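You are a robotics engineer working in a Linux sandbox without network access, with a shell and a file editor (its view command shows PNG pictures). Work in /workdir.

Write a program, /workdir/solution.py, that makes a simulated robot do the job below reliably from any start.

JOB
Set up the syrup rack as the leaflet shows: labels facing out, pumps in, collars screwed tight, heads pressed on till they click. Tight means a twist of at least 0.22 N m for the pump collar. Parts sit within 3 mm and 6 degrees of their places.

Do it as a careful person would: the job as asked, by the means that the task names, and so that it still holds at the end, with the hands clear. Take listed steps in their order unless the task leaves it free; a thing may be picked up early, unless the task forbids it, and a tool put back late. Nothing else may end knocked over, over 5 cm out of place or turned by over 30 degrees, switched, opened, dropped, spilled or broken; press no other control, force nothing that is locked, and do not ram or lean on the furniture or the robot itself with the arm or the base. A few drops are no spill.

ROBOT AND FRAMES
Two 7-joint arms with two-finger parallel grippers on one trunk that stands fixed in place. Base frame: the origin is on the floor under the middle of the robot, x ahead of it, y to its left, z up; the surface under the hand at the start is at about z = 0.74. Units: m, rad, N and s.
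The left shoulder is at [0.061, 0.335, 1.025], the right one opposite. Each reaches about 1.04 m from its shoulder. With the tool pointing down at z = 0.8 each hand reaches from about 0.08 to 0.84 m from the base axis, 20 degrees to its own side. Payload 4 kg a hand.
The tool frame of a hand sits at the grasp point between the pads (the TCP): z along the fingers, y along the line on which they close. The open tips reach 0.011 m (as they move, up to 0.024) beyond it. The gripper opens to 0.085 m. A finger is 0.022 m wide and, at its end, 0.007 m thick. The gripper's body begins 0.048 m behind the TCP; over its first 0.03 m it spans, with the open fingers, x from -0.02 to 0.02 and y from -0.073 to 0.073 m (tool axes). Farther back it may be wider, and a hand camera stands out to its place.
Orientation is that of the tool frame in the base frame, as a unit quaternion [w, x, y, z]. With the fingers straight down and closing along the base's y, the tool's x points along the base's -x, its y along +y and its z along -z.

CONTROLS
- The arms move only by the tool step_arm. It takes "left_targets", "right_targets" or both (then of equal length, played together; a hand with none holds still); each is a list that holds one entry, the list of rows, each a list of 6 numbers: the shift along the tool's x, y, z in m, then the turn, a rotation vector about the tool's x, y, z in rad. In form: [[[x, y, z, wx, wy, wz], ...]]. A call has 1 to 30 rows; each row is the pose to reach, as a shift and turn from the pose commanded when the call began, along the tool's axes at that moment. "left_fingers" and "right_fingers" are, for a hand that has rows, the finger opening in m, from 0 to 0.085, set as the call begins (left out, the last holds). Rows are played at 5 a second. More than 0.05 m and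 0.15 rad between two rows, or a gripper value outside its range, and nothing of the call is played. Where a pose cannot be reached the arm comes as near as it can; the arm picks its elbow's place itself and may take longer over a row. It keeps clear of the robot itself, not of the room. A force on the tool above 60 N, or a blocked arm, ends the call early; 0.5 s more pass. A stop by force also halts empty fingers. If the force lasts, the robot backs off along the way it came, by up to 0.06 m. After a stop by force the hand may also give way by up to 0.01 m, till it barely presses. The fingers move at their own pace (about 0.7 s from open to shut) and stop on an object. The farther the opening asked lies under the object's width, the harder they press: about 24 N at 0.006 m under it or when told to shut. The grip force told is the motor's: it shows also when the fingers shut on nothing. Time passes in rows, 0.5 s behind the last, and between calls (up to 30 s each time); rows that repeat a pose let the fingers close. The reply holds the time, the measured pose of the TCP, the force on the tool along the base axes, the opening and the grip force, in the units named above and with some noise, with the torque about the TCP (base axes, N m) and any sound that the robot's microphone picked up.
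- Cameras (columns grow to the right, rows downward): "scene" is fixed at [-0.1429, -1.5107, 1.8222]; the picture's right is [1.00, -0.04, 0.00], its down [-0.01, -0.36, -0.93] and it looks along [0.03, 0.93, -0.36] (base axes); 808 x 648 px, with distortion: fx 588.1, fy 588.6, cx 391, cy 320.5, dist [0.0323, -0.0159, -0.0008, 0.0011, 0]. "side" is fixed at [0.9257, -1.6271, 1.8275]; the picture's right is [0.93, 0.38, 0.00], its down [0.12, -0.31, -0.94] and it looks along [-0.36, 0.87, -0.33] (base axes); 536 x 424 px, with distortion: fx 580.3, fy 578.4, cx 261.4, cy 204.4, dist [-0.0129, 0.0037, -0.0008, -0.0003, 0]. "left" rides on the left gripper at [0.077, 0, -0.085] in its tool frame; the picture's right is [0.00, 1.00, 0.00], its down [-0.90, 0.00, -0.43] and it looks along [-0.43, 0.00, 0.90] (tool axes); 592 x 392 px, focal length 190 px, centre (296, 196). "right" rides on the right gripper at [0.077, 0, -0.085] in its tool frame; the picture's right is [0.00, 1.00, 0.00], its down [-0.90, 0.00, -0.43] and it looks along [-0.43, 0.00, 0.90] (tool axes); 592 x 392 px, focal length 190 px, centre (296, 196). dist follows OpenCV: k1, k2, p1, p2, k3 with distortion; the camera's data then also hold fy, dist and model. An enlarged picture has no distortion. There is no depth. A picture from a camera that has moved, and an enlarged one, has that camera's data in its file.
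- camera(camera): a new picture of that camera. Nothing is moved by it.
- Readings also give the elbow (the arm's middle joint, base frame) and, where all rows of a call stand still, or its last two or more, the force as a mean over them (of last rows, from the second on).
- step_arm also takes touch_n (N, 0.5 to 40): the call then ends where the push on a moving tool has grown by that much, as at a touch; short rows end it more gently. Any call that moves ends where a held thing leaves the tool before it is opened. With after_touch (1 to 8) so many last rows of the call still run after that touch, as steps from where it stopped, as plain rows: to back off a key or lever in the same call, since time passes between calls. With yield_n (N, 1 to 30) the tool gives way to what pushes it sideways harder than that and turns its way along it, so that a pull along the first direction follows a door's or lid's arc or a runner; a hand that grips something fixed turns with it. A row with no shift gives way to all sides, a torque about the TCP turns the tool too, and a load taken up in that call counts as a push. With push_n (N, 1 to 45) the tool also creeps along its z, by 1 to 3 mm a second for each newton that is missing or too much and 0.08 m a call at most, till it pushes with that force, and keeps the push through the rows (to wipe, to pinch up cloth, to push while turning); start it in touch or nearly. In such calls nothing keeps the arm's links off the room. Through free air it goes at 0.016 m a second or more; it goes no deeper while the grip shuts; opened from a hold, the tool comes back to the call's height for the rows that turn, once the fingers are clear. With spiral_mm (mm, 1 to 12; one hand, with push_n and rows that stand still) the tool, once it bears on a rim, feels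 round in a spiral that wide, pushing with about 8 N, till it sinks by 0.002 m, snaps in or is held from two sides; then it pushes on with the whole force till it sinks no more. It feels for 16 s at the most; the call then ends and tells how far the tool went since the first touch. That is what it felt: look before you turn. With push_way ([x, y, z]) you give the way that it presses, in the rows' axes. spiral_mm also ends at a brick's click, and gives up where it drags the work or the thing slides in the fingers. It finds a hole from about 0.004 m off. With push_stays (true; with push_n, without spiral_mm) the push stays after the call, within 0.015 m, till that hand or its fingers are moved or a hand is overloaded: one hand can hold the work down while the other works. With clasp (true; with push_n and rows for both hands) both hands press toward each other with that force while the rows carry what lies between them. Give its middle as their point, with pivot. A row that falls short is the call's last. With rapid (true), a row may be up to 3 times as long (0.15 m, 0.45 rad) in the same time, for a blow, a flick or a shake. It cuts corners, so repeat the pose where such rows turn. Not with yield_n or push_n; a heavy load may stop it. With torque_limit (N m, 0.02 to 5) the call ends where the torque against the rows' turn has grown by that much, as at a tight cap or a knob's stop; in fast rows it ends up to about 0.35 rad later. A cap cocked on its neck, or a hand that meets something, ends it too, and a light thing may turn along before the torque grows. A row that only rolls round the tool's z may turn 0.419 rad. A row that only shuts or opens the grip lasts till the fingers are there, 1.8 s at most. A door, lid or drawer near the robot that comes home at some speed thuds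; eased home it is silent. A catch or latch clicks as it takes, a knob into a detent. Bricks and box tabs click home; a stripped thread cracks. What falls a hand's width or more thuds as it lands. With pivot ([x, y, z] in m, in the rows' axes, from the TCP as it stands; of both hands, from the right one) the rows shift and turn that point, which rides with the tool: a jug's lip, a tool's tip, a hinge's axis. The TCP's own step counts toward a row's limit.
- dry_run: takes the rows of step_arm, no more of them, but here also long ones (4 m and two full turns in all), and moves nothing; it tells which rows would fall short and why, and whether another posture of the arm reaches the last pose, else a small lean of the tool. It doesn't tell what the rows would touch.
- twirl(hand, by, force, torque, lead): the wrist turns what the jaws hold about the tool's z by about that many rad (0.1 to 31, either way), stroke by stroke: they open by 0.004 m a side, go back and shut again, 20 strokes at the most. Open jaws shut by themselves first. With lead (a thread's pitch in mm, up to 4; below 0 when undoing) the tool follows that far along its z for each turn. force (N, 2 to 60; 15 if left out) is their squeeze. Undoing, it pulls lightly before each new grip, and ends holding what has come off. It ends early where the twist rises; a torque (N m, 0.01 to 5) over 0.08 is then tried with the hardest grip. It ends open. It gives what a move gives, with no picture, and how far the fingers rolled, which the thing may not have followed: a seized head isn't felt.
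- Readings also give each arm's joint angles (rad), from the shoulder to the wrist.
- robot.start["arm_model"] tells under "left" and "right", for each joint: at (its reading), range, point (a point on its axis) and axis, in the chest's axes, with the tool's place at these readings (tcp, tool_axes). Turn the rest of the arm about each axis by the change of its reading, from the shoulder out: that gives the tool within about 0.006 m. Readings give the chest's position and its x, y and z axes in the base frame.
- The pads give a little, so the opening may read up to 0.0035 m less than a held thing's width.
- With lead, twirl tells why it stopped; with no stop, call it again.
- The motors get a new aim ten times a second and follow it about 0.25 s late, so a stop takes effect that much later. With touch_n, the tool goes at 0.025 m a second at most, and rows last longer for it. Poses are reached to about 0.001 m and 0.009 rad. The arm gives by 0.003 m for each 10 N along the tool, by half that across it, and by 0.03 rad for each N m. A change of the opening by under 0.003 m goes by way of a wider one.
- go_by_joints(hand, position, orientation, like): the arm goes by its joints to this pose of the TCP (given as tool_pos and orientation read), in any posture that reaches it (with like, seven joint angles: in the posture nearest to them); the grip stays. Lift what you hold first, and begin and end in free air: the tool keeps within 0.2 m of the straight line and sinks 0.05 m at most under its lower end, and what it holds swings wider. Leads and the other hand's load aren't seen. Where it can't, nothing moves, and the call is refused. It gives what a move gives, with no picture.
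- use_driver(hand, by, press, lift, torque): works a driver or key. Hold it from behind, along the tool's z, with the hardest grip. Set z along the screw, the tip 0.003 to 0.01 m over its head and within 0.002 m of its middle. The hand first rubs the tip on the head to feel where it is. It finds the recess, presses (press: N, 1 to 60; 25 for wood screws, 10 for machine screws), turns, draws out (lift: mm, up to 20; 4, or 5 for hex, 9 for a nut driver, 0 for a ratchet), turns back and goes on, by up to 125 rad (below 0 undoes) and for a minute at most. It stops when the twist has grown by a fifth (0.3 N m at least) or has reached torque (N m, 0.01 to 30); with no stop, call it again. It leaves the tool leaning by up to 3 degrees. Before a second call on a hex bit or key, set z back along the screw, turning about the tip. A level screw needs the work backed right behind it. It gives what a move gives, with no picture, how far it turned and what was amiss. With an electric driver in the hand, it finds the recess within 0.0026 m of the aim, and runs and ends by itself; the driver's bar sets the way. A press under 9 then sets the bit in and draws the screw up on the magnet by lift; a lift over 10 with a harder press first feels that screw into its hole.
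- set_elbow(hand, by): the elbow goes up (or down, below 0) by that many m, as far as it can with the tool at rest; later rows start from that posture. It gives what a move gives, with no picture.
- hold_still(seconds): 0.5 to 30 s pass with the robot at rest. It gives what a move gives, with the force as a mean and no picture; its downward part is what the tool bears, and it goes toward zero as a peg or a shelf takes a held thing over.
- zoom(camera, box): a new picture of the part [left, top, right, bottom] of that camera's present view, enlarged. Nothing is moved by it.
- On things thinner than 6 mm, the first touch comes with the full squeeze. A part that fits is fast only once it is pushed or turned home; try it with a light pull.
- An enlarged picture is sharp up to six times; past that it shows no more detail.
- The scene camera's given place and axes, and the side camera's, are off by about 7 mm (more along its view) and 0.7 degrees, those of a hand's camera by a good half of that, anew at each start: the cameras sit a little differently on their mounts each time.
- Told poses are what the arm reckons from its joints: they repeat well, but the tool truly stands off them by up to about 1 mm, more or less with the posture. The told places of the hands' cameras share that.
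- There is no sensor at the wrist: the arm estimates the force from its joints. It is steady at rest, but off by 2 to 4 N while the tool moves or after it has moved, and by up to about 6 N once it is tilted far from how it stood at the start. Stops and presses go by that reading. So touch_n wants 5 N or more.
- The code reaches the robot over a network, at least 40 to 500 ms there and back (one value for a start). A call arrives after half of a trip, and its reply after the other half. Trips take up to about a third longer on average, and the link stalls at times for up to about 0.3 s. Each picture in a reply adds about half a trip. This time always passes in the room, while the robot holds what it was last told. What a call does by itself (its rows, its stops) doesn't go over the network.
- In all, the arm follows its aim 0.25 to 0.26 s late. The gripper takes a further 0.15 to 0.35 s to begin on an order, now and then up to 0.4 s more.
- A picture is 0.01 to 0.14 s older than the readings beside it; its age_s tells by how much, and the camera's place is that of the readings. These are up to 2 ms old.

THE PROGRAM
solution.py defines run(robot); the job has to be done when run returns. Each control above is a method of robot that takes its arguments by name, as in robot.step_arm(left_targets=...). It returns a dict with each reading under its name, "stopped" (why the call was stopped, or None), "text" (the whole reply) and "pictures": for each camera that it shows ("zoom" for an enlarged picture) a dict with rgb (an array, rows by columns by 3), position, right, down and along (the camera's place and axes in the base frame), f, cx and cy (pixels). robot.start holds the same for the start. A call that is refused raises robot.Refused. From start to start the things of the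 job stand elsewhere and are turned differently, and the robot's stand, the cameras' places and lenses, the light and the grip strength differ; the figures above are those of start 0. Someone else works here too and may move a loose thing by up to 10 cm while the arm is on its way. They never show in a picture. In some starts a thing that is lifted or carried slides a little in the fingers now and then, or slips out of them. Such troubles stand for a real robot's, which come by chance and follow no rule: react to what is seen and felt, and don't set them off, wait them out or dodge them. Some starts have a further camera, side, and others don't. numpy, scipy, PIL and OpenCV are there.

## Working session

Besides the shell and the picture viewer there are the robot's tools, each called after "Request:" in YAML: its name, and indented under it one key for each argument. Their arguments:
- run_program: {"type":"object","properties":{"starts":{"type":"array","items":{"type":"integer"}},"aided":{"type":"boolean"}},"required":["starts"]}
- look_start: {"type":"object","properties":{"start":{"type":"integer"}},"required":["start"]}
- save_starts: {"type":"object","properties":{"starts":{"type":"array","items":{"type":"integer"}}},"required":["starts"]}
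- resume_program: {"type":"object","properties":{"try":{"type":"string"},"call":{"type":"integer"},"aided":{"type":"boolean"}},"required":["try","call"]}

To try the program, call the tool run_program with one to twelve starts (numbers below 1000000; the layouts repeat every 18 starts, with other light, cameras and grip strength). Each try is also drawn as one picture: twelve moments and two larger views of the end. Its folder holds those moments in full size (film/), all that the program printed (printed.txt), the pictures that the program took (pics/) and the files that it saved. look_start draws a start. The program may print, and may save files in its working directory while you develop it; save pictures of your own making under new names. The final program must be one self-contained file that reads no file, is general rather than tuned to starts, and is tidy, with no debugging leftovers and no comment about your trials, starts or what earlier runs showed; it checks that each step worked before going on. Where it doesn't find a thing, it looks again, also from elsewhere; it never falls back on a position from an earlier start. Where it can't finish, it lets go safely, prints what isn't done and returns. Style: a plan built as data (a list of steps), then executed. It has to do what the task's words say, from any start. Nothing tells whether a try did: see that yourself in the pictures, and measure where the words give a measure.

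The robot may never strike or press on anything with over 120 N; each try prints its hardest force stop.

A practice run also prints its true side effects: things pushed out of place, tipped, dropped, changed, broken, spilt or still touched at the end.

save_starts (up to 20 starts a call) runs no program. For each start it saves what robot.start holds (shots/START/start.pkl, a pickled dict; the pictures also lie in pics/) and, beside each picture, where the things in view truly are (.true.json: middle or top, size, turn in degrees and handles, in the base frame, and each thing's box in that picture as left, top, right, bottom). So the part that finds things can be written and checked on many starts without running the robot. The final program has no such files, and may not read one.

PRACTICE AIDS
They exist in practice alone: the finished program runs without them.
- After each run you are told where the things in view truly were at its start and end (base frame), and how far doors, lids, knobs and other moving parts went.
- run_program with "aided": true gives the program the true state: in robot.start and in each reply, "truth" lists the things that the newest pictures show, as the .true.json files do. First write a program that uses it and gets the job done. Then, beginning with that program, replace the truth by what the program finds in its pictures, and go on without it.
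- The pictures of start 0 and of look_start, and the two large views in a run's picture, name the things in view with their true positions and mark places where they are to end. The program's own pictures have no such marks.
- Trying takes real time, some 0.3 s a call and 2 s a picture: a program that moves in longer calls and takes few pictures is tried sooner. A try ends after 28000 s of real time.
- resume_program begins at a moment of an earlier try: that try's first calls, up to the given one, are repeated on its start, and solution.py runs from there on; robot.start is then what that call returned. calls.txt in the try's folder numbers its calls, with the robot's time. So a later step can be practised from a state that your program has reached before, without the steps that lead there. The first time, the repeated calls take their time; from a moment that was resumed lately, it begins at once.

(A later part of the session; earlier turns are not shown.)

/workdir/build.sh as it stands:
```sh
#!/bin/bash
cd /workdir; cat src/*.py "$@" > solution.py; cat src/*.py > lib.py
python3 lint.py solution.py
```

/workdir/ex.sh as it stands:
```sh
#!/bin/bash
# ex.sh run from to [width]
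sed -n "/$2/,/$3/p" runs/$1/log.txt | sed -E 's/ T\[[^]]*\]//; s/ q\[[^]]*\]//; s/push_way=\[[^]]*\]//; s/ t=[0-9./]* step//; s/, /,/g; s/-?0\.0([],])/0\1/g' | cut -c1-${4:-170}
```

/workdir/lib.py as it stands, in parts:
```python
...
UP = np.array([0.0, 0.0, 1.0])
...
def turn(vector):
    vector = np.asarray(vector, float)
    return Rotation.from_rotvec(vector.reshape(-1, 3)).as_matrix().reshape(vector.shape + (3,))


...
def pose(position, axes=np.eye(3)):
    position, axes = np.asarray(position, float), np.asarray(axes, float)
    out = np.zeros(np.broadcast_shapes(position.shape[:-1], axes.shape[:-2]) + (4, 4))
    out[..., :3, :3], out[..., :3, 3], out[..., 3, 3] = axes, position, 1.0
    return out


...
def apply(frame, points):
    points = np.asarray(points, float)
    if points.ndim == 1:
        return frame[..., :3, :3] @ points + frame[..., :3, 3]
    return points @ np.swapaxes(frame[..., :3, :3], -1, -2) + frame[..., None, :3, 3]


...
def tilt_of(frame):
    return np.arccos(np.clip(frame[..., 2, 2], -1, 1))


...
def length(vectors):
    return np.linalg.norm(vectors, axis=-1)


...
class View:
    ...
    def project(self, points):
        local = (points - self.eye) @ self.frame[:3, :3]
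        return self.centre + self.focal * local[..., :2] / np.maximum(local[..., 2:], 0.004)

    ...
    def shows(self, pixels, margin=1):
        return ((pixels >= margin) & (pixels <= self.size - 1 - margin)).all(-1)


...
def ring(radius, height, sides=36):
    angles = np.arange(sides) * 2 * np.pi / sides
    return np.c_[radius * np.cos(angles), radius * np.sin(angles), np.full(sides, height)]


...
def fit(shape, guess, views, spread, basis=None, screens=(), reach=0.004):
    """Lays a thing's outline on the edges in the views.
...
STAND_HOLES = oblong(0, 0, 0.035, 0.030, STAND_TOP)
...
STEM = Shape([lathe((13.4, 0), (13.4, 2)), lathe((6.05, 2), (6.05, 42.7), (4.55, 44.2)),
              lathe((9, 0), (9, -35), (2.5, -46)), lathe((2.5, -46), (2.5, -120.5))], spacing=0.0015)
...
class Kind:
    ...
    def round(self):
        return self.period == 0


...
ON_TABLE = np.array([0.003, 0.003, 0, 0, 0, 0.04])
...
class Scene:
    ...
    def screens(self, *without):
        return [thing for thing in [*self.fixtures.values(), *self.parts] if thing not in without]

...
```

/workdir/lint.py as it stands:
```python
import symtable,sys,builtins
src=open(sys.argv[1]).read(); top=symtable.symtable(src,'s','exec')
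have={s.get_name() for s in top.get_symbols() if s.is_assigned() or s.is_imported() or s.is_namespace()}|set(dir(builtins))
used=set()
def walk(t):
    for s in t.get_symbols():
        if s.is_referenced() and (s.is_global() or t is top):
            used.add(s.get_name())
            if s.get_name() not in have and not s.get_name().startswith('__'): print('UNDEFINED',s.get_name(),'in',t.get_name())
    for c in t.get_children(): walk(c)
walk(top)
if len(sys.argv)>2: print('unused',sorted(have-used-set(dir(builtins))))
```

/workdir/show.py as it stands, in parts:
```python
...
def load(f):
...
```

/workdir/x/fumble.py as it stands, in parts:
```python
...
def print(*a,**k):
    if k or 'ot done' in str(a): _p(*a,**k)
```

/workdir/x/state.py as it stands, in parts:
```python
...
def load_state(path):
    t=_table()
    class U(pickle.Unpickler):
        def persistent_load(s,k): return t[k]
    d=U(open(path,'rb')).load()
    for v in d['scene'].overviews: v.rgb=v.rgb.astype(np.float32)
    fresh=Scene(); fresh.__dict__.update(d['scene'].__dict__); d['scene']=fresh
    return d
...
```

```bash
cd /workdir && cat src/30_shapes.py; cat show.py sh2.py
```

```text
# ---------------------------------------------------------------------------- shapes

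def ring(radius, height, sides=36):
    angles = np.arange(sides) * 2 * np.pi / sides
    return np.c_[radius * np.cos(angles), radius * np.sin(angles), np.full(sides, height)]


def oblong(x, y, half_x, half_y, height):
    return np.array([[x + a * half_x, y + b * half_y, height] for a, b in ((1, 1), (-1, 1), (-1, -1), (1, -1))])


class Solid:
    """A convex piece of a thing, from its corners in mm."""

    def __init__(self, corners, turned=False, traced=True):
        self.corners, self.turned, self.traced = np.concatenate(corners) / 1000, turned, traced
        self.planes = np.unique(ConvexHull(self.corners).equations.round(6), axis=0)
        low, high = self.corners.min(0), self.corners.max(0)
        self.middle, self.half = (low + high) / 2, (high - low) / 2

    def distance(self, points):
        """Signed distance from the box or cylinder that holds the piece."""
        off = abs(points - self.middle)
        if self.turned:
            off = np.stack([np.hypot(off[..., 0], off[..., 1]), off[..., 2]], -1) - self.half[1:]
        else:
            off = off - self.half
        return length(off.clip(0)) + off.max(-1).clip(None, 0)

    def hides(self, points, eye, swell):
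        near = points @ self.planes[:, :3].T + self.planes[:, 3] - swell
        far = self.planes[:, :3] @ eye + self.planes[:, 3] - swell
        cross = near / np.where(near == far, 1e-12, near - far)
        enter = np.where(near >= far, cross, 0).max(1).clip(0)
        return enter < np.where(near < far, cross, 1).min(1).clip(None, 1)


def lathe(*profile, traced=True):
    return Solid([ring(radius, height) for radius, height in profile], True, traced)


def block(x, y, half_x, half_y, foot, top, traced=True):
    return Solid([oblong(x, y, half_x, half_y, foot), oblong(x, y, half_x, half_y, top)], traced=traced)


def rounded_square(half, radius, height):
    arc = ring(radius, 0, 16)
    return np.concatenate([corner + arc[(arc[:, :2] * corner[:2] > -1e-6).all(1)]
                           for corner in oblong(0, 0, half - radius, half - radius, height)])


def pipe(radius, *ends):
    way = unit(np.subtract(ends[1], ends[0]))
    section = ring(radius, 0, 12) @ np.stack([np.cross([0, 1, 0], way), [0, 1, 0], way])
    return Solid([section + end for end in ends])


class Shape:
    """A thing's solids, and the loops (mm) that show on its level faces. Its front looks along -x."""

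    def __init__(self, solids, loops=(), spacing=0.002):
        self.solids, self.loops, self.spacing = solids, [np.asarray(loop) / 1000 for loop in loops], spacing
        self.corners = np.concatenate([solid.corners for solid in solids])
        self.middle = (self.corners.min(0) + self.corners.max(0)) / 2
        self.radius = length(self.corners - self.middle).max()

    @cached_property
    def filling(self):
        """Points spread evenly through the solids."""
        points = np.random.default_rng(0).uniform(self.corners.min(0), self.corners.max(0), (3000, 3))
        depths = [(points @ solid.planes[:, :3].T + solid.planes[:, 3]).max(1) for solid in self.solids]
        return points[np.min(depths, 0) < -0.0008][:300]


def resting(shape, down):
    """The pose in which a shape rests on level ground, its middle over the origin, with that way of its own down."""
    down = unit(np.asarray(down, float))
    axes = turn(unit(np.cross(down + [1e-9, 0, 0], -UP)) * np.arccos(-down[2]))
    return pose(-np.r_[(axes @ shape.middle)[:2], (shape.corners @ axes[2]).min()], axes)


def finger_tip(gap):
    """How far beyond the TCP the fingers end at that opening."""
    return np.sqrt(0.0572 ** 2 - (gap / 2 - 0.005) ** 2) - 0.0325


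def gripper_balls(gap):
    """The hand as balls (x, y, z, radius) in its tool frame."""
    half, tip, shut = gap / 2, finger_tip(gap), 1 - gap / OPEN
    knuckle = (0.062 - 0.006 * shut ** 2, -0.090 + 0.024 * shut)
    rods = [((-0.0072, 0, 0.0072), (half + 0.0038, tip - 0.0038), (half + 0.0038, tip - 0.034), 0.0038, 6),
            ((0,), (half + 0.0075, tip - 0.017), (half + 0.0075, tip - 0.038), 0.007, 4),
            ((0,), (half + 0.016, tip - 0.049), (half + 0.016, tip - 0.049), 0.009, 1),
            ((-0.011, 0.011), (half + 0.008, tip - 0.046), (0.0132, -0.0805), 0.008, 6),
            ((-0.006, 0.006), (half + 0.0245, tip - 0.052), knuckle, 0.0075, 5)]
    finger = np.array([[x, y, z, radius] for xs, a, b, radius, count in rods for x in xs
                       for y, z in np.linspace(a, b, count)])
    palm = [[0, y, -0.068, 0.02] for y in (-0.015, 0.015)] + [[0, 0, -0.105, 0.04]]
    wrist = [[0, 0, z, 0.048] for z in np.linspace(-0.14, -WRIST_TO_TCP, 5)]
    camera = [[0.082, 0, -0.096, 0.024], [0.06, 0, -0.12, 0.016]] + [[0.06, y, -0.153, 0.026] for y in (-0.027, 0.027)]
    socket = [[-0.045, y, -0.0885, 0.0095] for y in (-0.009, 0, 0.009)] + [[-0.039, 0, -0.105, 0.018]]
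    return np.concatenate([finger, finger * [1, -1, 1, 1], palm, wrist, camera, socket])


def balls_in_view(gap):
    balls = gripper_balls(gap)
    palm = [[0.014, y, -0.0775, 0.016] for y in (-0.017, 0.0, 0.017)]
    return np.r_[balls[(abs(balls[:, 0]) < 0.03) & (balls[:, 2] > -0.11)], palm]


def behind_hand(view, points, swell=0.0015):
    balls = balls_in_view(view.gap)
    centres, sights = apply(view.tool, balls[:, :3]) - view.eye, points - view.eye
    along = unit(sights) @ centres.T
    nearest = np.clip(along, 0, length(sights)[:, None])
    return (length(centres) ** 2 - nearest * (2 * along - nearest) < (balls[:, 3] + swell) ** 2).any(1)


def behind(shape, frame, eye, points, swell):
    back = inverse(frame)
    points, eye = apply(back, points), apply(back, eye)
    sights = unit(points - eye)
    near = length(np.cross(sights, shape.middle - eye)) < shape.radius + abs(swell)
    hidden = np.zeros(len(points), bool)
    if near.any():
        hidden[near] = np.any([solid.hides(points[near], eye, swell) for solid in shape.solids], 0)
    return hidden


def in_sight(view, points, screens=()):
    seen = view.shows(view.project(points), 2) & ~behind_hand(view, points)
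    for thing in screens:
        seen[seen] = ~behind(thing.shape, thing.frame, view.eye, points[seen], 0.0015)
    return seen


def trace(loops, spacing):
    """Evenly spaced points along closed loops, and the loops' directions there."""
    points, ways = [], []
    for loop in loops:
        sides = np.roll(loop, -1, 0) - loop
        ends = np.cumsum(length(sides))
        count = max(6, int(ends[-1] / spacing))
        marks = (np.arange(count) + 0.5) * ends[-1] / count
        at = np.searchsorted(ends, marks)
        ways.append(unit(sides[at]))
        points.append(loop[at] + sides[at] - ways[-1] * (ends[at] - marks)[:, None])
    return np.concatenate(points), np.concatenate(ways)


def outline(shape, frame, view, screens=()):
    """Points (thing's frame) on the edges that a view shows of a thing, and the edges' normals in the picture."""
    loops = list(shape.loops)
    for solid in shape.solids:
        if solid.traced:
            flat = view.project(apply(frame, solid.corners)).astype(np.float32)
            loops.append(solid.corners[cv2.convexHull(flat, returnPoints=False)[:, 0]])
    spacing = max(shape.spacing, 1.5 * length(apply(frame, shape.middle) - view.eye) / view.focal)
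    points, ways = trace(loops, spacing)
    placed = apply(frame, points)
    seen = in_sight(view, placed, screens) & ~behind(shape, frame, view.eye, placed, -0.0002)
    along = view.project(apply(frame, points[seen] + 1e-4 * ways[seen])) - view.project(placed[seen])
    return points[seen], unit(along) @ np.array([[0, 1], [-1, 0]])


def edge_strength(view, pixels, normals, offsets):
    """How sharply the colour changes along each normal, from 0 to 1; edges that run another way count little."""
    lines = pixels[:, None] + normals[:, None] * offsets[:, None]
    across, down = (sample(slope, lines, cv2.INTER_CUBIC) for slope in view.slopes)
    nx, ny = normals[:, :1, None], normals[:, 1:, None]
    change = (length(across * nx + down * ny) - length(across * ny - down * nx)).clip(0) * view.shows(lines)
    return change / (change + 0.06)


def fit(shape, guess, views, spread, basis=None, screens=(), reach=0.004):
    """Lays a thing's outline on the edges in the views.

    The pose may shift along and turn about the axes of the basis by about the spread; edges are
    looked for as far as the reach. Returns the pose and the share of its outline that lies on edges.
    """
    basis = pose(guess[:3, 3]) if basis is None else basis
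    spread, state = np.maximum(spread, 1e-6), np.zeros(6)
    inner, match = inverse(basis) @ guess, 0.0

    def placed(change):
        return basis @ mounted(change) @ inner

    for searching, share in ((True, 1.0), (False, 0.2), (False, 0.1)):
        frame, strengths, jacobians, grains = placed(state), [], [], []
        nudged = np.stack([placed(state + 1e-5 * e) for e in np.eye(6)])
        sizes = [length(apply(frame, shape.middle) - view.eye) / view.focal for view in views]
        span = max(reach * share, 2.5 * min(sizes))
        offsets = np.linspace(-span, span, int(np.clip(4 * span / min(sizes), 11, 91)))
        for view, size in zip(views, sizes):
            points, normals = outline(shape, frame, view, screens)
            if len(points):
                pixels = view.project(apply(frame, points))
                strengths.append(edge_strength(view, pixels, normals, offsets / size))
                jacobians.append(((view.project(apply(nudged, points)) - pixels) * normals).sum(-1).T * size / 1e-5)
                grains.append(np.full(len(points), 0.0002 + 0.5 * size))
        if sum(map(len, grains)) < 10:
            return guess, 0.0
        strength, jacobian, grain = np.concatenate(strengths), np.concatenate(jacobians), np.concatenate(grains)
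        if searching:
            state += best_shift(strength, offsets, jacobian, spread)
        else:
            misses, height = peaks(strength, offsets, np.exp(-0.5 * (offsets / span) ** 2))
            step = robust_step(jacobian, misses, height * (height > 0.2), state, spread, grain)
            state += step
            match = np.mean(np.clip(4 * height - 0.8, 0, 1) * (abs(misses - jacobian @ step) < 2 * grain))
    return placed(state), float(match)
import sys,pickle,cv2,numpy as np
def load(f):
    from lib import View
    import lib,os,re
    d=pickle.load(open(f,'rb'))
    if len(d)>4: g=d[4]
    elif re.search(r'01[567]_start',f):
        D=os.path.dirname(f); h=next(l.split()[2] for l in open(D+'/log.txt') if l.startswith('%d '%int(f[len(D)+2:-4])))
        if (D,h) not in _G: _G[D,h]=lib.grey_gains(View(*pickle.load(open(D+('/p003.pkl' if h=='left' else '/p004.pkl'),'rb'))[:3]))
        g=_G[D,h]
    else: g=1
    v=View(*d[:3],g); v.truth=d[3] if len(d)>3 else None; return v
_G={}
def grid(ims,cols,out='v/a.png',sc=1):
    ims=[cv2.resize(np.ascontiguousarray(i).astype(np.uint8),None,fx=sc,fy=sc,interpolation=cv2.INTER_AREA if sc<1 else cv2.INTER_CUBIC) for i in ims]
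    H=max(i.shape[0] for i in ims);W=max(i.shape[1] for i in ims); R=(len(ims)+cols-1)//cols
    M=np.zeros((R*H,cols*W,3),np.uint8)
    for k,i in enumerate(ims): M[k//cols*H:k//cols*H+i.shape[0],k%cols*W:k%cols*W+i.shape[1]]=i[...,::-1]
    cv2.imwrite(out,M)
if __name__=='__main__':
    d=sys.argv[1]; ims=[]
    for n in sys.argv[4:]:
        im=pickle.load(open(f'{d}/{n}.pkl','rb'))[0]['rgb'].copy(); cv2.putText(im,n,(3,14),0,0.5,(255,255,0),1); ims.append(im)
    grid(ims,int(sys.argv[2]),sc=float(sys.argv[3]))
def rect(v,o,ex,ey,xr,yr,res,step,label=2):
    xs=np.arange(xr[0],xr[1],res);ys=np.arange(yr[1],yr[0],-res)
    P=np.array(o)+(xs[None,:,None]*np.array(ex)+ys[:,None,None]*np.array(ey))/1000
    from lib import sample
    im=sample(v.rgb,v.project(P),cv2.INTER_CUBIC).clip(0,255).astype(np.uint8); ov=im.copy()
    for k in range(int(np.ceil(xr[0]/step)),int(xr[1]/step)+1):
        u=int(round((k*step-xr[0])/res)); cv2.line(ov,(u,0),(u,9999),(0,255,255),1)
    for k in range(int(np.ceil(yr[0]/step)),int(yr[1]/step)+1):
        u=int(round((yr[1]-k*step)/res)); cv2.line(ov,(0,u),(9999,u),(0,255,255),1)
    im=cv2.addWeighted(im,.72,ov,.28,0)
    for k in range(int(np.ceil(xr[0]/step)),int(xr[1]/step)+1):
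        if k%label==0: cv2.putText(im,str(k*step),(int((k*step-xr[0])/res)+1,10),0,.35,(255,0,0),1)
    for k in range(int(np.ceil(yr[0]/step)),int(yr[1]/step)+1):
        if k%label==0: cv2.putText(im,str(k*step),(0,int((yr[1]-k*step)/res)-1),0,.35,(255,0,0),1)
    return im
def vert(v,xy,xr,zr,res,step):
    d=np.r_[np.array(xy)-v.eye[:2],0]; d/=np.linalg.norm(d)
    return rect(v,[*xy,.74],[d[1],-d[0],0],[0,0,1],xr,zr,res,step)
def tri(vs,us):
    A=0;b=0
    for v,u in zip(vs,us):
        d=v.ray(u);d/=np.linalg.norm(d);M=np.eye(3)-np.outer(d,d);A=A+M;b=b+M@v.eye
    return np.linalg.solve(A,b)
def over(v,items,screens=(),im=None,sc=1):
    from lib import outline,apply
    if im is None: im=cv2.resize(v.rgb.clip(0,255).astype(np.uint8),None,fx=sc,fy=sc,interpolation=cv2.INTER_CUBIC)
    for sh,fr in items:
        P,_=outline(sh,fr,v,screens)
        for u in v.project(apply(fr,P)): cv2.circle(im,tuple(int(round(((k+.5)*sc-.5)*8)) for k in u),7,(0,255,255),-1,cv2.LINE_AA,3)
    return im
def dimfit(make,x0,frame,views,spread,reach=.003,it=5,span=.0012):
    """fits dims x (mm) of shape make(x) together with the pose"""
    import lib as l
    from scipy.spatial import cKDTree
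    x=np.array(x0,float)
    frame,m=l.fit(make(x),frame,views,spread,reach=reach)
    for _ in range(it):
        J=[];M=[];W=[];G=[]
        sh=make(x); shs=[]
        for e in np.eye(len(x)):
            s=make(x+.15*e); s.spacing=1e-5; shs.append(s)
        for v in views:
            P,N=l.outline(sh,frame,v)
            if len(P)<5: continue
            size=np.linalg.norm(l.apply(frame,sh.middle)-v.eye)/v.focal; u=v.project(l.apply(frame,P)); sp=max(span,2*size); off=np.linspace(-sp,sp,31)
            mi,h=l.peaks(l.edge_strength(v,u,N,off/size),off,np.exp(-.5*(off/sp)**2)); j=[]
            b=l.pose(frame[:3,3])
            for e in np.eye(6): j.append(((v.project(l.apply(b@l.mounted(e*1e-5)@l.inverse(b)@frame,P))-u)*N).sum(1)*size/1e-5)
            for s in shs:
                Q,_=l.outline(s,frame,v); d,k=cKDTree(Q).query(P); j.append(np.clip(((v.project(l.apply(frame,Q[k]))-u)*N).sum(1)*size/.15e-3,-2,2)*(d<.002))
            J.append(np.array(j).T);M.append(mi);W.append(h*(h>.25));G.append(np.full(len(h),.0002+.5*size))
        st=l.robust_step(np.vstack(J),np.hstack(M),np.hstack(W),0,np.r_[np.maximum(spread,1e-6),[.001]*len(x)],np.hstack(G))
        frame=b@l.mounted(st[:6])@l.inverse(b)@frame; x+=st[6:]*1e3
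    print('dims',x.round(2),'pos',frame[:3,3].round(4),'yaw',np.degrees(l.yaw_of(frame)).round(2),'match',round(m,2),round(l.fit(make(x),frame,views,spread)[1],2))
    return make(x),frame
import sys,pickle,cv2,show
ims=[]
for a in sys.argv[3:]:
    if ':' in a: d,a=a.split(':'); r,s=d.split('_')
    im=pickle.load(open(f'runs/{int(r):03d}_start{s}/p{int(a):03d}.pkl','rb'))[0]['rgb'].copy(); cv2.putText(im,s+':'+a,(3,20),0,0.7,(255,255,0),2); ims.append(im)
show.grid(ims,int(sys.argv[1]),sc=float(sys.argv[2]))
```

```bash
cd /workdir && cat > cg.py <<'EOF'
import glob,re,pickle,numpy as np
def events():
    for d in sorted(glob.glob('runs/025_*')):
        L=open(d+'/log.txt').read().split('\n')
        for i,l in enumerate(L):
            if 'DROP' in l:
                pics=[]; out=''
                for m in L[i+1:]:
                    if re.match(r'\d+ (zoom|camera)',m): pics.append(int(m.split()[0]))
                    if 'CAUGHT' in m or 'STEP' in m or ('SETBACK' in m and 'straight' not in m): out=m.strip(); break
                yield d,pics,out
if __name__=='__main__':
    for d,p,o in events():
        t=pickle.load(open(f'{d}/p{p[0]:03d}.pkl','rb'))[3]
        print(d[-3:],p[:5],o[:60],[ (x.get('middle'),x.get('size'),{k:v for k,v in x.items() if 'til' in k}) for x in t if 'stem' in str(x.get('name')) and x['middle'][2]>.831 and abs(x['middle'][2]-.841)>.001])
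    print([x for x in t if 'stem' in str(x.get('name'))][0])
EOF
python3 cg.py
```

```text
Traceback (most recent call last):
  File "/workdir/cg.py", line 15, in <module>
    print(d[-3:],p[:5],o[:60],[ (x.get('middle'),x.get('size'),{k:v for k,v in x.items() if 'til' in k}) for x in t if 'stem' in str(x.get('name')) and x['middle'][2]>.831 and abs(x['middle'][2]-.841)>.001])
                                                                                                                                                        ~^^^^^^^^^^
KeyError: 'middle'
```

```bash
cd /workdir && python3 -c "
import pickle,cg
d,p,o=next(cg.events())
t=pickle.load(open(f'{d}/p{p[0]:03d}.pkl','rb'))[3]
print([x for x in t if 'stem' in str(x)][:2])"
```

```text
[{'name': 'pump stem', 'centre': [0.61, -0.265, 0.83], 'size': [0.028, 0.028, 0.165], 'yaw': -90.0, 'tilt': 0, 'foot_top_z': [0.748, 0.913]}, {'name': 'pump stem', 'centre': [0.61, -0.325, 0.83], 'size': [0.028, 0.028, 0.165], 'yaw': -90.0, 'tilt': 0, 'foot_top_z': [0.748, 0.913]}]
```

```bash
cd /workdir && python3 - <<'EOF'
import pickle,cg
for d,p,o in cg.events():
    t=pickle.load(open(f'{d}/p{p[0]:03d}.pkl','rb'))[3]
    print(d[-3:],p[:5],o[:60],[ (x['centre'],x['tilt'],x['foot_top_z']) for x in t if 'stem' in x['name'] and x['centre'][2]>.831 and abs(x['centre'][2]-.841)>.001])
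EOF
python3 sh2.py 3 0.6 25_118:89 91 93 25_120:94 96 98
```

```text
118 [88, 90, 92, 94] CAUGHT False (0.6794 -0.2638 0.8768 y0 t5.4) [([0.677, -0.264, 0.864], 37, [0.79, 0.938])]
118 [206, 208, 210, 212] CAUGHT False (0.6089 -0.2664 0.8738 y0 t10.9) [([0.609, -0.261, 0.861], 29, [0.781, 0.941]), ([0.678, -0.262, 0.859], 25, [0.776, 0.943])]
119 [91, 93, 95, 97] CAUGHT False (0.6791 -0.1654 0.8645 y-0 t12.7) [([0.68, -0.168, 0.86], 26, [0.777, 0.942])]
119 [193, 195, 197, 199] CAUGHT True (0.6107 -0.1772 0.8942 y-0 t21.7) [([0.61, -0.162, 0.859], 22, [0.777, 0.941]), ([0.68, -0.168, 0.86], 26, [0.777, 0.942])]
120 [92, 94, 96, 98] CAUGHT False (0.6107 -0.2136 0.8618 y0 t16.0) [([0.613, -0.216, 0.863], 34, [0.784, 0.942])]
120 [201, 202, 206, 209, 210] STEP 3 stem of the cherry syrup call 216 [([0.613, -0.216, 0.863], 33, [0.783, 0.942])]
121 [94, 95, 99, 102, 103] STEP 3 stem of the cherry syrup call 110 []
121 [124, 126, 128, 130] CAUGHT False (0.7277 -0.2638 0.8753 y0 t13.8) [([0.728, -0.264, 0.867], 44, [0.796, 0.938])]
122 [92, 93] SETBACK the stem was not gripped [([0.658, -0.214, 0.867], 44, [0.795, 0.94])]
122 [203, 205, 207, 209] CAUGHT False (0.7280 -0.2068 0.9108 y-0 t4.7) [([0.73, -0.213, 0.867], 43, [0.794, 0.94])]
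123 [89, 90, 94, 97, 98] STEP 3 stem of the cherry syrup call 104 []
123 [118, 119, 123, 126, 127] STEP 4 collar of the banana syrup call 135 []
124 [91, 92] SETBACK the stem is blocked [([0.657, -0.265, 0.86], 26, [0.778, 0.941])]
133 [86, 87, 91, 94, 95] STEP 3 stem of the cherry syrup call 103 []
133 [116, 118, 120, 122] CAUGHT False (0.7272 -0.2672 0.8592 y-0 t2.4) [([0.73, -0.269, 0.863], 34, [0.787, 0.939])]Traceback (most recent call last):
  File "/workdir/sh2.py", line 5, in <module>
    im=pickle.load(open(f'runs/{int(r):03d}_start{s}/p{int(a):03d}.pkl','rb'))[0]['rgb'].copy(); cv2.putText(im,s+':'+a,(3,20),0,0.7,(255,255,0),2); ims.append(im)
                   ~~~~^^^^^^^^^^^^^^^^^^^^^^^^^^^^^^^^^^^^^^^^^^^^^^^^^^^^^^
FileNotFoundError: [Errno 2] No such file or directory: 'runs/025_start118/p089.pkl'
```

```bash
cd /workdir && python3 sh2.py 4 0.5 25_118:88 90 92 94 25_120:92 94 96 98 25_122:92 93 25_124:91 92
```

```text
(no output)
```

View /workdir/v/a.png

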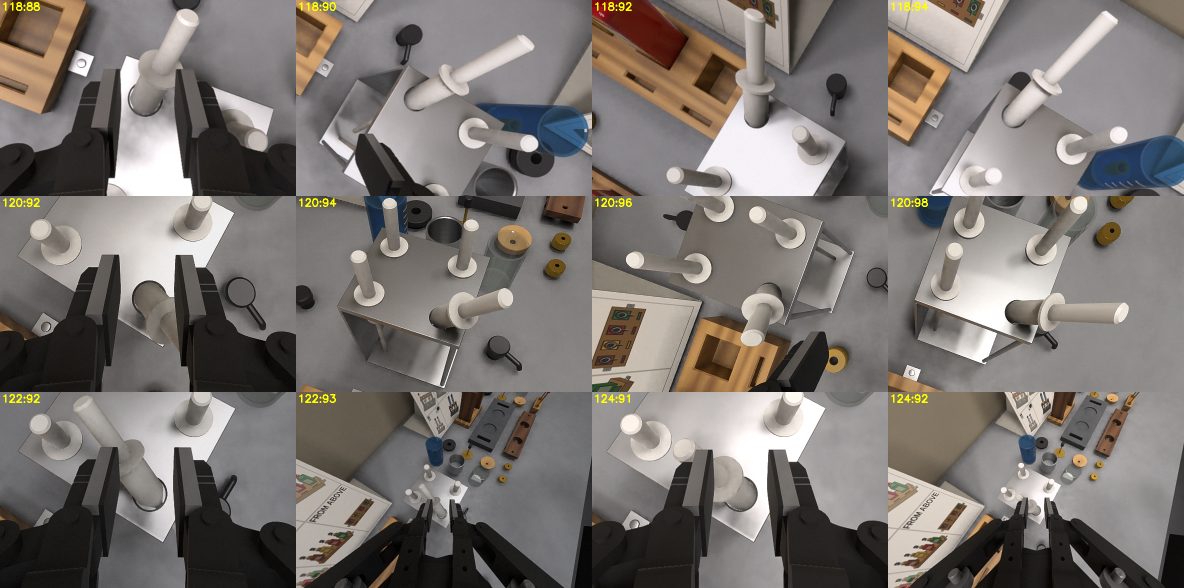

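```bash
cd /workdir; cat > cg2.py <<'EOF'
import pickle,cg,show,time,sys
from lib import *
exec(open('x/state.py').read().split('_run=run')[0])
np.set_printoptions(precision=4,suppress=True)
CAUGHT=np.array([pose(UP*(0.021*tilt-0.0175),turn(way))@pose(-STEM.middle) for tilt in (0.25,0.41,0.57,0.73) for way in ring(tilt,0,int(36*tilt))])
print(len(CAUGHT))
def measure(views,hole,screens):
    spread=np.array([.002,.002,.002,.06,.06,0])
    up=fit(STEM,hole,views,ON_TABLE*[.5,.5,0,0,0,0],hole,screens)
    fits=sorted((fit(STEM,g,views,spread,hole,screens,0.008) for g in hole@CAUGHT),key=lambda f:-f[1])
    return up,[fit(STEM,f[0],views,spread*.5,hole,screens) for f in fits[:3]],[round(f[1],2) for f in fits[:4]]
for d,p,o in list(cg.events())[int(sys.argv[1])::2]:
    if 'CAUGHT' not in o: continue
    sc=load_state(d+'/s02.pkl')['scene']; views=[show.load(f'{d}/p{n:03d}.pkl') for n in p[1:4]]
    tr=[x for x in views[0].truth if 'stem' in x['name']]
    for h in STAND_HOLES:
        hole=sc.fixtures['stand'].frame@pose(h); t=[x for x in tr if length(np.array(x['centre'][:2])-hole[:2,3])<.02]
        if not all(v.shows(v.project(hole[None,:3,3]),20)[0] for v in views): continue
        t0=time.time(); scr=[s for s in sc.screens() if s.shape is not STEM or length(s.position-hole[:3,3])>.02]
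        up,fs,ms=measure(views,hole,scr); b=max(fs,key=lambda f:f[1])
        print(d[-3:],p[0],[(x['centre'],x['tilt']) for x in t],'up %.2f'%up[1],ms,[round(f[1],2) for f in fs],apply(b[0],STEM.middle),round(np.degrees(tilt_of(b[0]))),round(time.time()-t0))
EOF
./build.sh; (python3 cg2.py 0 > /tmp/a0 2>&1 & python3 cg2.py 1 > /tmp/a1 2>&1; wait); cat /tmp/a0 /tmp/a1
```

```text
69
118 88 [([0.677, -0.264, 0.864], 37)] up 0.19 [0.7, 0.61, 0.61, 0.44] [0.69, 0.68, 0.69] [ 0.6746 -0.264   0.8637] 37 10
118 88 [([0.61, -0.265, 0.83], 0)] up 0.90 [0.4, 0.38, 0.31, 0.31] [0.42, 0.33, 0.31] [ 0.6093 -0.2688  0.8584] 24 7
118 88 [([0.68, -0.325, 0.83], 0)] up 0.86 [0.27, 0.25, 0.24, 0.23] [0.27, 0.23, 0.26] [ 0.68   -0.3303  0.859 ] 13 10
119 91 [([0.68, -0.168, 0.86], 26)] up 0.18 [0.85, 0.58, 0.37, 0.35] [0.84, 0.72, 0.39] [ 0.6791 -0.1698  0.8596] 26 11
119 91 [([0.61, -0.225, 0.83], 0)] up 0.92 [0.28, 0.26, 0.25, 0.25] [0.29, 0.28, 0.26] [ 0.6022 -0.2242  0.8569] 16 8
119 91 [([0.68, -0.225, 0.83], 0)] up 0.91 [0.31, 0.25, 0.25, 0.25] [0.29, 0.22, 0.26] [ 0.6801 -0.2265  0.8559] 16 9
120 92 [([0.68, -0.215, 0.83], 0)] up 0.93 [0.29, 0.27, 0.27, 0.26] [0.29, 0.27, 0.29] [ 0.6812 -0.2164  0.8628] 24 10
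120 92 [([0.613, -0.216, 0.863], 34)] up 0.23 [0.84, 0.76, 0.66, 0.62] [0.86, 0.86, 0.86] [ 0.6152 -0.2161  0.8628] 34 9
120 92 [([0.61, -0.275, 0.83], 0)] up 0.93 [0.34, 0.31, 0.31, 0.31] [0.25, 0.29, 0.34] [ 0.6079 -0.2768  0.8606] 27 8
120 92 [([0.68, -0.275, 0.83], 0)] up 0.97 [0.48, 0.44, 0.44, 0.43] [0.5, 0.41, 0.42] [ 0.6751 -0.2704  0.8666] 30 5
133 116 [([0.73, -0.269, 0.863], 34)] up 0.27 [0.84, 0.77, 0.38, 0.35] [0.83, 0.82, 0.38] [ 0.7299 -0.2702  0.8621] 35 11
133 116 [([0.66, -0.265, 0.83], 0)] up 0.92 [0.31, 0.27, 0.26, 0.26] [0.33, 0.25, 0.28] [ 0.6604 -0.2654  0.872 ] 34 7
133 116 [] up 0.20 [0.3, 0.3, 0.29, 0.27] [0.35, 0.28, 0.28] [ 0.7291 -0.323   0.8603] 24 9
69
118 206 [([0.678, -0.262, 0.859], 25)] up 0.21 [0.78, 0.64, 0.54, 0.47] [0.76, 0.73, 0.56] [ 0.6797 -0.2623  0.8581] 24 11
118 206 [([0.609, -0.261, 0.861], 29)] up 0.19 [0.77, 0.77, 0.59, 0.46] [0.79, 0.78, 0.76] [ 0.609  -0.2613  0.8599] 29 11
118 206 [([0.61, -0.325, 0.83], 0)] up 0.83 [0.34, 0.33, 0.32, 0.32] [0.34, 0.34, 0.33] [ 0.6057 -0.3234  0.8666] 39 11
118 206 [([0.68, -0.325, 0.83], 0)] up 0.74 [0.29, 0.28, 0.28, 0.27] [0.27, 0.29, 0.28] [ 0.6872 -0.3263  0.8649] 49 8
119 193 [([0.68, -0.168, 0.86], 26)] up 0.28 [0.72, 0.59, 0.53, 0.38] [0.82, 0.68, 0.74] [ 0.6798 -0.1696  0.8582] 26 7
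119 193 [([0.61, -0.162, 0.859], 22)] up 0.23 [0.87, 0.84, 0.63, 0.34] [0.83, 0.84, 0.84] [ 0.6093 -0.1633  0.8587] 22 11
119 193 [([0.61, -0.225, 0.83], 0)] up 0.80 [0.3, 0.3, 0.29, 0.28] [0.29, 0.3, 0.32] [ 0.6061 -0.2277  0.8575] 10 10
119 193 [([0.68, -0.225, 0.83], 0)] up 0.95 [0.43, 0.41, 0.4, 0.38] [0.43, 0.4, 0.44] [ 0.6781 -0.2195  0.8648] 35 5
121 124 [([0.728, -0.264, 0.867], 44)] up 0.17 [0.81, 0.8, 0.79, 0.39] [0.82, 0.83, 0.83] [ 0.7266 -0.2641  0.8657] 43 10
121 124 [([0.66, -0.325, 0.83], 0)] up 0.90 [0.36, 0.3, 0.29, 0.27] [0.37, 0.31, 0.29] [ 0.6588 -0.3175  0.8647] 34 6
121 124 [([0.73, -0.325, 0.83], 0)] up 0.94 [0.32, 0.3, 0.28, 0.28] [0.34, 0.3, 0.27] [ 0.7279 -0.3256  0.8567] 13 10
122 203 [([0.73, -0.213, 0.867], 43)] up 0.24 [0.87, 0.87, 0.81, 0.63] [0.86, 0.87, 0.86] [ 0.7296 -0.2102  0.8663] 43 11
122 203 [([0.66, -0.275, 0.83], 0)] up 0.92 [0.32, 0.31, 0.3, 0.29] [0.38, 0.31, 0.3] [ 0.6585 -0.268   0.8637] 32 7
122 203 [([0.73, -0.275, 0.83], 0)] up 0.82 [0.32, 0.32, 0.31, 0.3] [0.32, 0.34, 0.32] [ 0.7301 -0.2731  0.8555] 19 4
```

```bash
cd /workdir && ./ex.sh 025_start119 "STEP 3 " "something is under" 170 | head -50
```

```text
    STEP 3 stem of the cherry syrup call 218
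    LEG stem l cost 0.8 lean 42 take -40 put -40 
219 L=10 Lfingers=0.023 | [0.6707,-0.2198,0.965] F[0.3,0.6,-0.9] g0.0228/0.1 head pan,tilt: [0.161,0.949]
220 zoom left 3.3
    remeasure True stem 0.85 [1.2,-0.4,0,0,0,0]
221 camera left 1.0
222 L=2 | [0.673,-0.2198,0.9394] F[-0.1,2.7,1.3] g0.0228/0.0 head pan,tilt: [0.161,0.949]
223 touch_n=12 L=5 | [0.6733,-0.2199,0.9091] F[0.7,2.0,2.2] g0.0228/0.1 head pan,tilt: [0.161,0.949]
224 L=1 Lfingers=0.0 | [0.6732,-0.2199,0.9095] F[-0.5,1.5,1.9] g0.012/22.3 head pan,tilt: [0.161,0.949]
225 zoom left 2.8
    remeasure True stem 0.94 [0.1,0.1,0,0,0,0]
226 L=9 | [0.6727,-0.2196,1.0465] F[-0.2,2.5,-1.2] g0.012/22.5 head pan,tilt: [0.161,0.949]
227 L=10 | [0.6625,0.0931,1.0537] F[0.3,1.6,0] g0.012/22.2 head pan,tilt: [0.161,0.949]
228 zoom left 2.8
    measure_load None stem 0.58 [0,0.1,0,0.2,0.1,0] stem 0.66 [-0.8,0.6,-6.1,-0.5,-0.6,0] stem 0.69 [0.9,0,-1.5,-0.4,-0.5,0]
229 zoom left 5.6
    remeasure True bottle 0.85 [0,-0.2,0,0,0,0.1]
230 L=4 | [0.7013,0.0582,1.052] F[-0.8,3.4,0.4] g0.012/22.9 head pan,tilt: [0.161,0.949]
231 L=2 | [0.7012,0.0602,1.0519] F[0,2.1,1.1] g0.012/22.8 head pan,tilt: [0.161,0.949]
232 L=2 | [0.7017,0.0592,1.0528] F[1.0,2.7,-0.3] g0.012/22.5 head pan,tilt: [0.161,0.949]
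233 touch_n=8 L=21 | [0.7022,0.059,1.01] F[-0.8,2.6,1.4] g0.012/22.7 head pan,tilt: [0.161,0.949] stopped in row 9 (left hand): TOUCH
234 touch_n=8 L=14 | [0.7019,0.0595,1.0099] F[0.2,2.2,1.5] g0.012/22.4 head pan,tilt: [0.161,0.949] stopped in row 3 (left hand): TOUCH
235 L=3 | [0.7014,0.0587,1.0539] F[0.1,1.0,-0.7] g0.012/22.8 head pan,tilt: [0.161,0.949]
236 L=3 | [0.6506,0.1017,1.0539] F[0.1,0.2,0.1] g0.012/23.1 head pan,tilt: [0.161,0.949]
237 zoom left 2.8
    measure_load None stem 0.65 [0,0.1,0,0.1,0,0] stem 0.64 [-1.2,0.9,-7.2,-0.1,-0.1,0] stem 0.78 [1.9,0.2,-0.4,-0.7,-1.4,0]
238 zoom left 5.6
    remeasure True bottle 0.96 [-0.7,-0.1,0,0,0,-0.2]
239 L=5 | [0.701,0.0591,1.0518] F[-1.3,2.3,-1.0] g0.012/22.5 head pan,tilt: [0.161,0.949]
240 L=2 | [0.7009,0.0594,1.0518] F[0.8,2.0,-0.6] g0.012/22.9 head pan,tilt: [0.161,0.949]
241 L=2 | [0.7008,0.0595,1.0529] F[0.6,2.3,-0.9] g0.012/23.0 head pan,tilt: [0.161,0.949]
242 touch_n=8 L=21 | [0.7008,0.0592,1.0103] F[1.9,2.1,1.3] g0.012/23.1 head pan,tilt: [0.161,0.949] stopped in row 9 (left hand): TOUCH
243 touch_n=8 L=14 | [0.7006,0.0599,1.0103] F[1.3,2.1,1.5] g0.012/22.6 head pan,tilt: [0.161,0.949] stopped in row 2 (left hand): TOUCH
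244 L=3 | [0.6999,0.0584,1.0535] F[0.4,2.3,-0.6] g0.012/22.3 head pan,tilt: [0.161,0.949]
245 L=2 | [0.6986,0.0594,1.052] F[1.6,1.7,-0.2] g0.012/23.1 head pan,tilt: [0.161,0.949]
246 touch_n=8 L=20 | [0.6998,0.06,1.01] F[0.9,1.8,1.9] g0.012/23.0 head pan,tilt: [0.161,0.949] stopped in row 8 (left hand): TOUCH
247 touch_n=8 L=14 | [0.6991,0.059,1.0098] F[1.0,1.4,0.4] g0.012/22.9 head pan,tilt: [0.161,0.949] stopped in row 3 (left hand): TOUCH
248 L=3 | [0.6987,0.0594,1.0531] F[0.7,1.6,-0.4] g0.012/22.2 head pan,tilt: [0.161,0.949]
249 L=2 | [0.7031,0.0602,1.0523] F[0.2,0.7,-1.0] g0.012/22.5 head pan,tilt: [0.161,0.949]
250 L=2 | [0.702,0.0588,1.0528] F[0.3,1.7,-1.0] g0.012/22.9 head pan,tilt: [0.161,0.949]
251 L=2 | [0.7034,0.059,1.0517] F[-0.2,2.0,0.9] g0.012/23.0 head pan,tilt: [0.161,0.949]
252 touch_n=8 L=20 | [0.7039,0.0598,1.0101] F[-0.2,2.7,1.1] g0.012/22.8 head pan,tilt: [0.161,0.949] stopped in row 8 (left hand): TOUCH
253 touch_n=8 L=14 | [0.7036,0.0589,1.01] F[0.7,2.0,1.0] g0.012/23.0 head pan,tilt: [0.161,0.949] stopped in row 3 (left hand): TOUCH
254 L=3 | [0.7024,0.0594,1.0544] F[1.6,3.2,-0.2] g0.012/22.2 head pan,tilt: [0.161,0.949]
255 L=2 | [0.7006,0.0619,1.052] F[2.6,1.6,2.1] g0.012/22.9 head pan,tilt: [0.161,0.949]
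256 touch_n=8 L=20 | [0.7013,0.0619,1.0101] F[-0.3,0.9,1.4] g0.012/23.3 head pan,tilt: [0.161,0.949] stopped in row 8 (left hand): TOUCH
257 touch_n=8 L=14 | [0.7015,0.0622,1.01] F[-0.6,2.5,2.3] g0.012/22.3 head pan,tilt: [0.161,0.949] stopped in row 2 (left hand): TOUCH
258 L=3 | [0.6998,0.0605,1.0538] F[0.8,2.2,-0.2] g0.012/22.9 head pan,tilt: [0.161,0.949]
259 L=2 | [0.7004,0.0574,1.0522] F[-1.2,3.5,1.0] g0.012/23.0 head pan,tilt: [0.161,0.949]
260 touch_n=8 L=20 | [0.7014,0.058,1.0097] F[-0.6,2.8,2.1] g0.012/22.6 head pan,tilt: [0.161,0.949] stopped in row 9 (left hand): TOUCH
```

```bash
cd /workdir && python3 sh2.py 3 0.66 25_119:225 228 229 237 238 221; ./ex.sh 025_start119 "^261 " "ADD stem" 150 | grep -v "^2[0-9][0-9] L=" | cut -c1-150 | head -30
```

```text
261 touch_n=8 L=14 | [0.7016,0.0584,1.0095] F[2.1,2.7,2.4] g0.012/22.7 head pan,tilt: [0.161,0.949] stopped in row 3 (left hand): TOUCH
264 zoom left 2.8
    measure_load None stem 0.66 [0,0.1,0,0.2,0.1,0] stem 0.61 [-0.9,0.5,-7.5,-0.7,-0.8,0] stem 0.79 [1.2,0.6,-0.5,-0.2,-0.4,0]
265 zoom left 5.6
    remeasure True bottle 0.94 [0,-0.4,0,0,0,-0.6]
269 touch_n=8 L=21 | [0.7002,0.0586,1.0103] F[1.0,2.3,1.6] g0.012/22.8 head pan,tilt: [0.161,0.949] stopped in row 8 (left hand): TOUCH
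270 touch_n=8 L=14 | [0.7009,0.0587,1.0101] F[0.7,2.6,2.0] g0.012/22.7 head pan,tilt: [0.161,0.949] stopped in row 3 (left hand): TOUCH
    SETBACK the stem does not go in
273 zoom left 2.8
    measure_load None stem 0.78 [0.1,1.5,0.1,0.4,0.2,0] stem 0.80 [0,0.1,0,0.2,0.1,0]
276 touch_n=8 L=21 | [0.673,-0.2204,1.0281] F[0.6,1.6,2.4] g0.012/22.7 head pan,tilt: [0.161,0.949] stopped in row 5 (left hand): TOUCH
277 touch_n=8 L=18 | [0.6726,-0.2202,1.0282] F[0.4,2.1,2.4] g0.012/23.1 head pan,tilt: [0.161,0.949] stopped in row 3 (left hand): TOUCH
    SETBACK something is under the stem
280 touch_n=8 L=25 | [0.5142,-0.1641,0.9002] F[-2.1,3.7,6.3] g0.012/22.8 head pan,tilt: [0.161,0.949]
284 R=10 Rfingers=0.085 | [0.4306,-0.1692,1.0801] F[-1.1,-2.1,-1.5] g0.0852/0.1 head pan,tilt: [0.161,0.949]
285 camera right 1.0
    EXAMINE stem None [ 0.476 -0.14   0.755]
286 R=5 Rfingers=0.085 | [0.4238,-0.2724,0.9416] F[2.5,-0.1,-1.8] g0.0852/0.1 head pan,tilt: [0.161,0.949]
287 zoom right 2.3
288 R=6 Rfingers=0.085 | [0.3534,-0.0766,0.9413] F[0.7,-1.2,-0.6] g0.0852/0.0 head pan,tilt: [0.161,0.949]
289 zoom right 2.3
    ADD stem(0.4688 -0.1311 0.7533 y143 t84.9)
```

View /workdir/v/a.png

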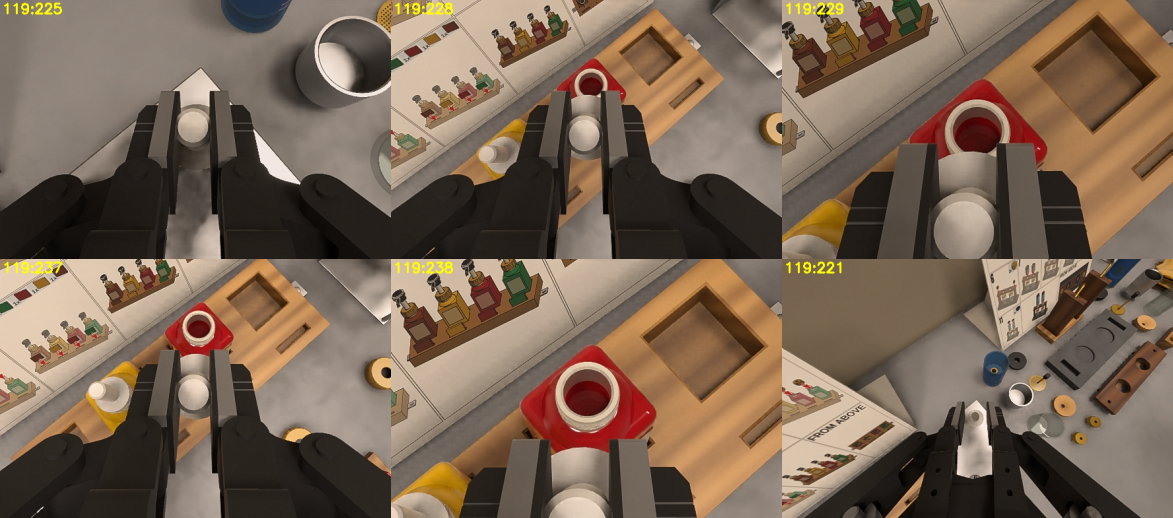

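```bash
cd /workdir && cat ml.py; python3 - <<'EOF'
import pickle
for n in (225,228,237,264,273):
    t=pickle.load(open(f'runs/025_start119/p{n:03d}.pkl','rb'))[3]
    print(n,[(x['centre'],x['tilt']) for x in t if 'stem' in x['name']])
EOF
```

```text
"""ml.py runs: replays measure_load of seat legs"""
import sys,re,glob,os,pickle
os.environ['OMP_NUM_THREADS']=os.environ['OPENBLAS_NUM_THREADS']='1'
exec(open('lib.py').read())
from types import SimpleNamespace as NS
ms=[]; _fit=fit
def fit(*a,**k): r=_fit(*a,**k); ms.append(r[1]); return r
for d in sorted(glob.glob(sys.argv[1])):
    out={}; leg=None
    for l in open(d+'/log.txt'):
        if m:=re.search(r'LEG (?:\w+\.)?(\w+) . cost \S+ lean (\S+) take \S+ put (\S+) (.?)',l): leg=m if not m[4] else None
        if m:=re.match(r'(\d+) zoom',l): n=int(m[1])
        if 'measure_load' in l and leg:
            kind=KINDS[leg[1]]; p,mount,gap,_,gains=pickle.load(open(d+'/p%03d.pkl'%n,'rb')); v=View(p,mount,gap,gains)
            held=inverse(grasp(kind,np.radians(round(float(leg[3]),-1)),np.radians(float(leg[2])))); part=Thing(kind.shape,v.tool@held,kind)
            f=NS(load=Load(NS(look=lambda *a:v),part,held,0,0)); del ms[:]; g=part.grip; Handler.measure_load(f,0); D=inverse(held)@f.load.held; sh=part.grip-g
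            tw=np.degrees(yaw_of(D)); odd=ms[-1]<.8 or abs(tw)>1.5 or length(sh)>.001
            out.setdefault(leg[1],[]).append((('%.1f'%tw) if kind.shape in(BOTTLE,HEAD) else '.')+('[#%d m%.2f'%(n,ms[-1])+(' d%s t%.0f'%((sh*1e3).round().astype(int),np.degrees(tilt_of(D))) if length(sh)>.001 else '')+']' if odd else '')); leg=None
    print(d[5:].replace('_start',' '),*[k[0]+':'+' '.join(x) for k,x in out.items()],flush=True)
225 [([0.709, 0.144, 0.841], 0), ([0.61, -0.225, 0.83], 0), ([0.68, -0.168, 0.86], 26), ([0.68, -0.225, 0.831], 0)]
228 [([0.709, 0.144, 0.841], 0), ([0.61, -0.225, 0.83], 0), ([0.68, -0.169, 0.862], 33), ([0.676, 0.081, 0.975], 8)]
237 [([0.709, 0.144, 0.841], 0), ([0.61, -0.225, 0.83], 0), ([0.68, -0.169, 0.862], 33), ([0.664, 0.09, 0.976], 8)]
264 [([0.709, 0.144, 0.841], 0), ([0.61, -0.225, 0.83], 0), ([0.68, -0.169, 0.862], 33), ([0.653, 0.1, 0.976], 9)]
273 [([0.709, 0.144, 0.841], 0), ([0.61, -0.225, 0.83], 0), ([0.68, -0.169, 0.862], 33), ([0.686, -0.231, 0.969], 9)]
```

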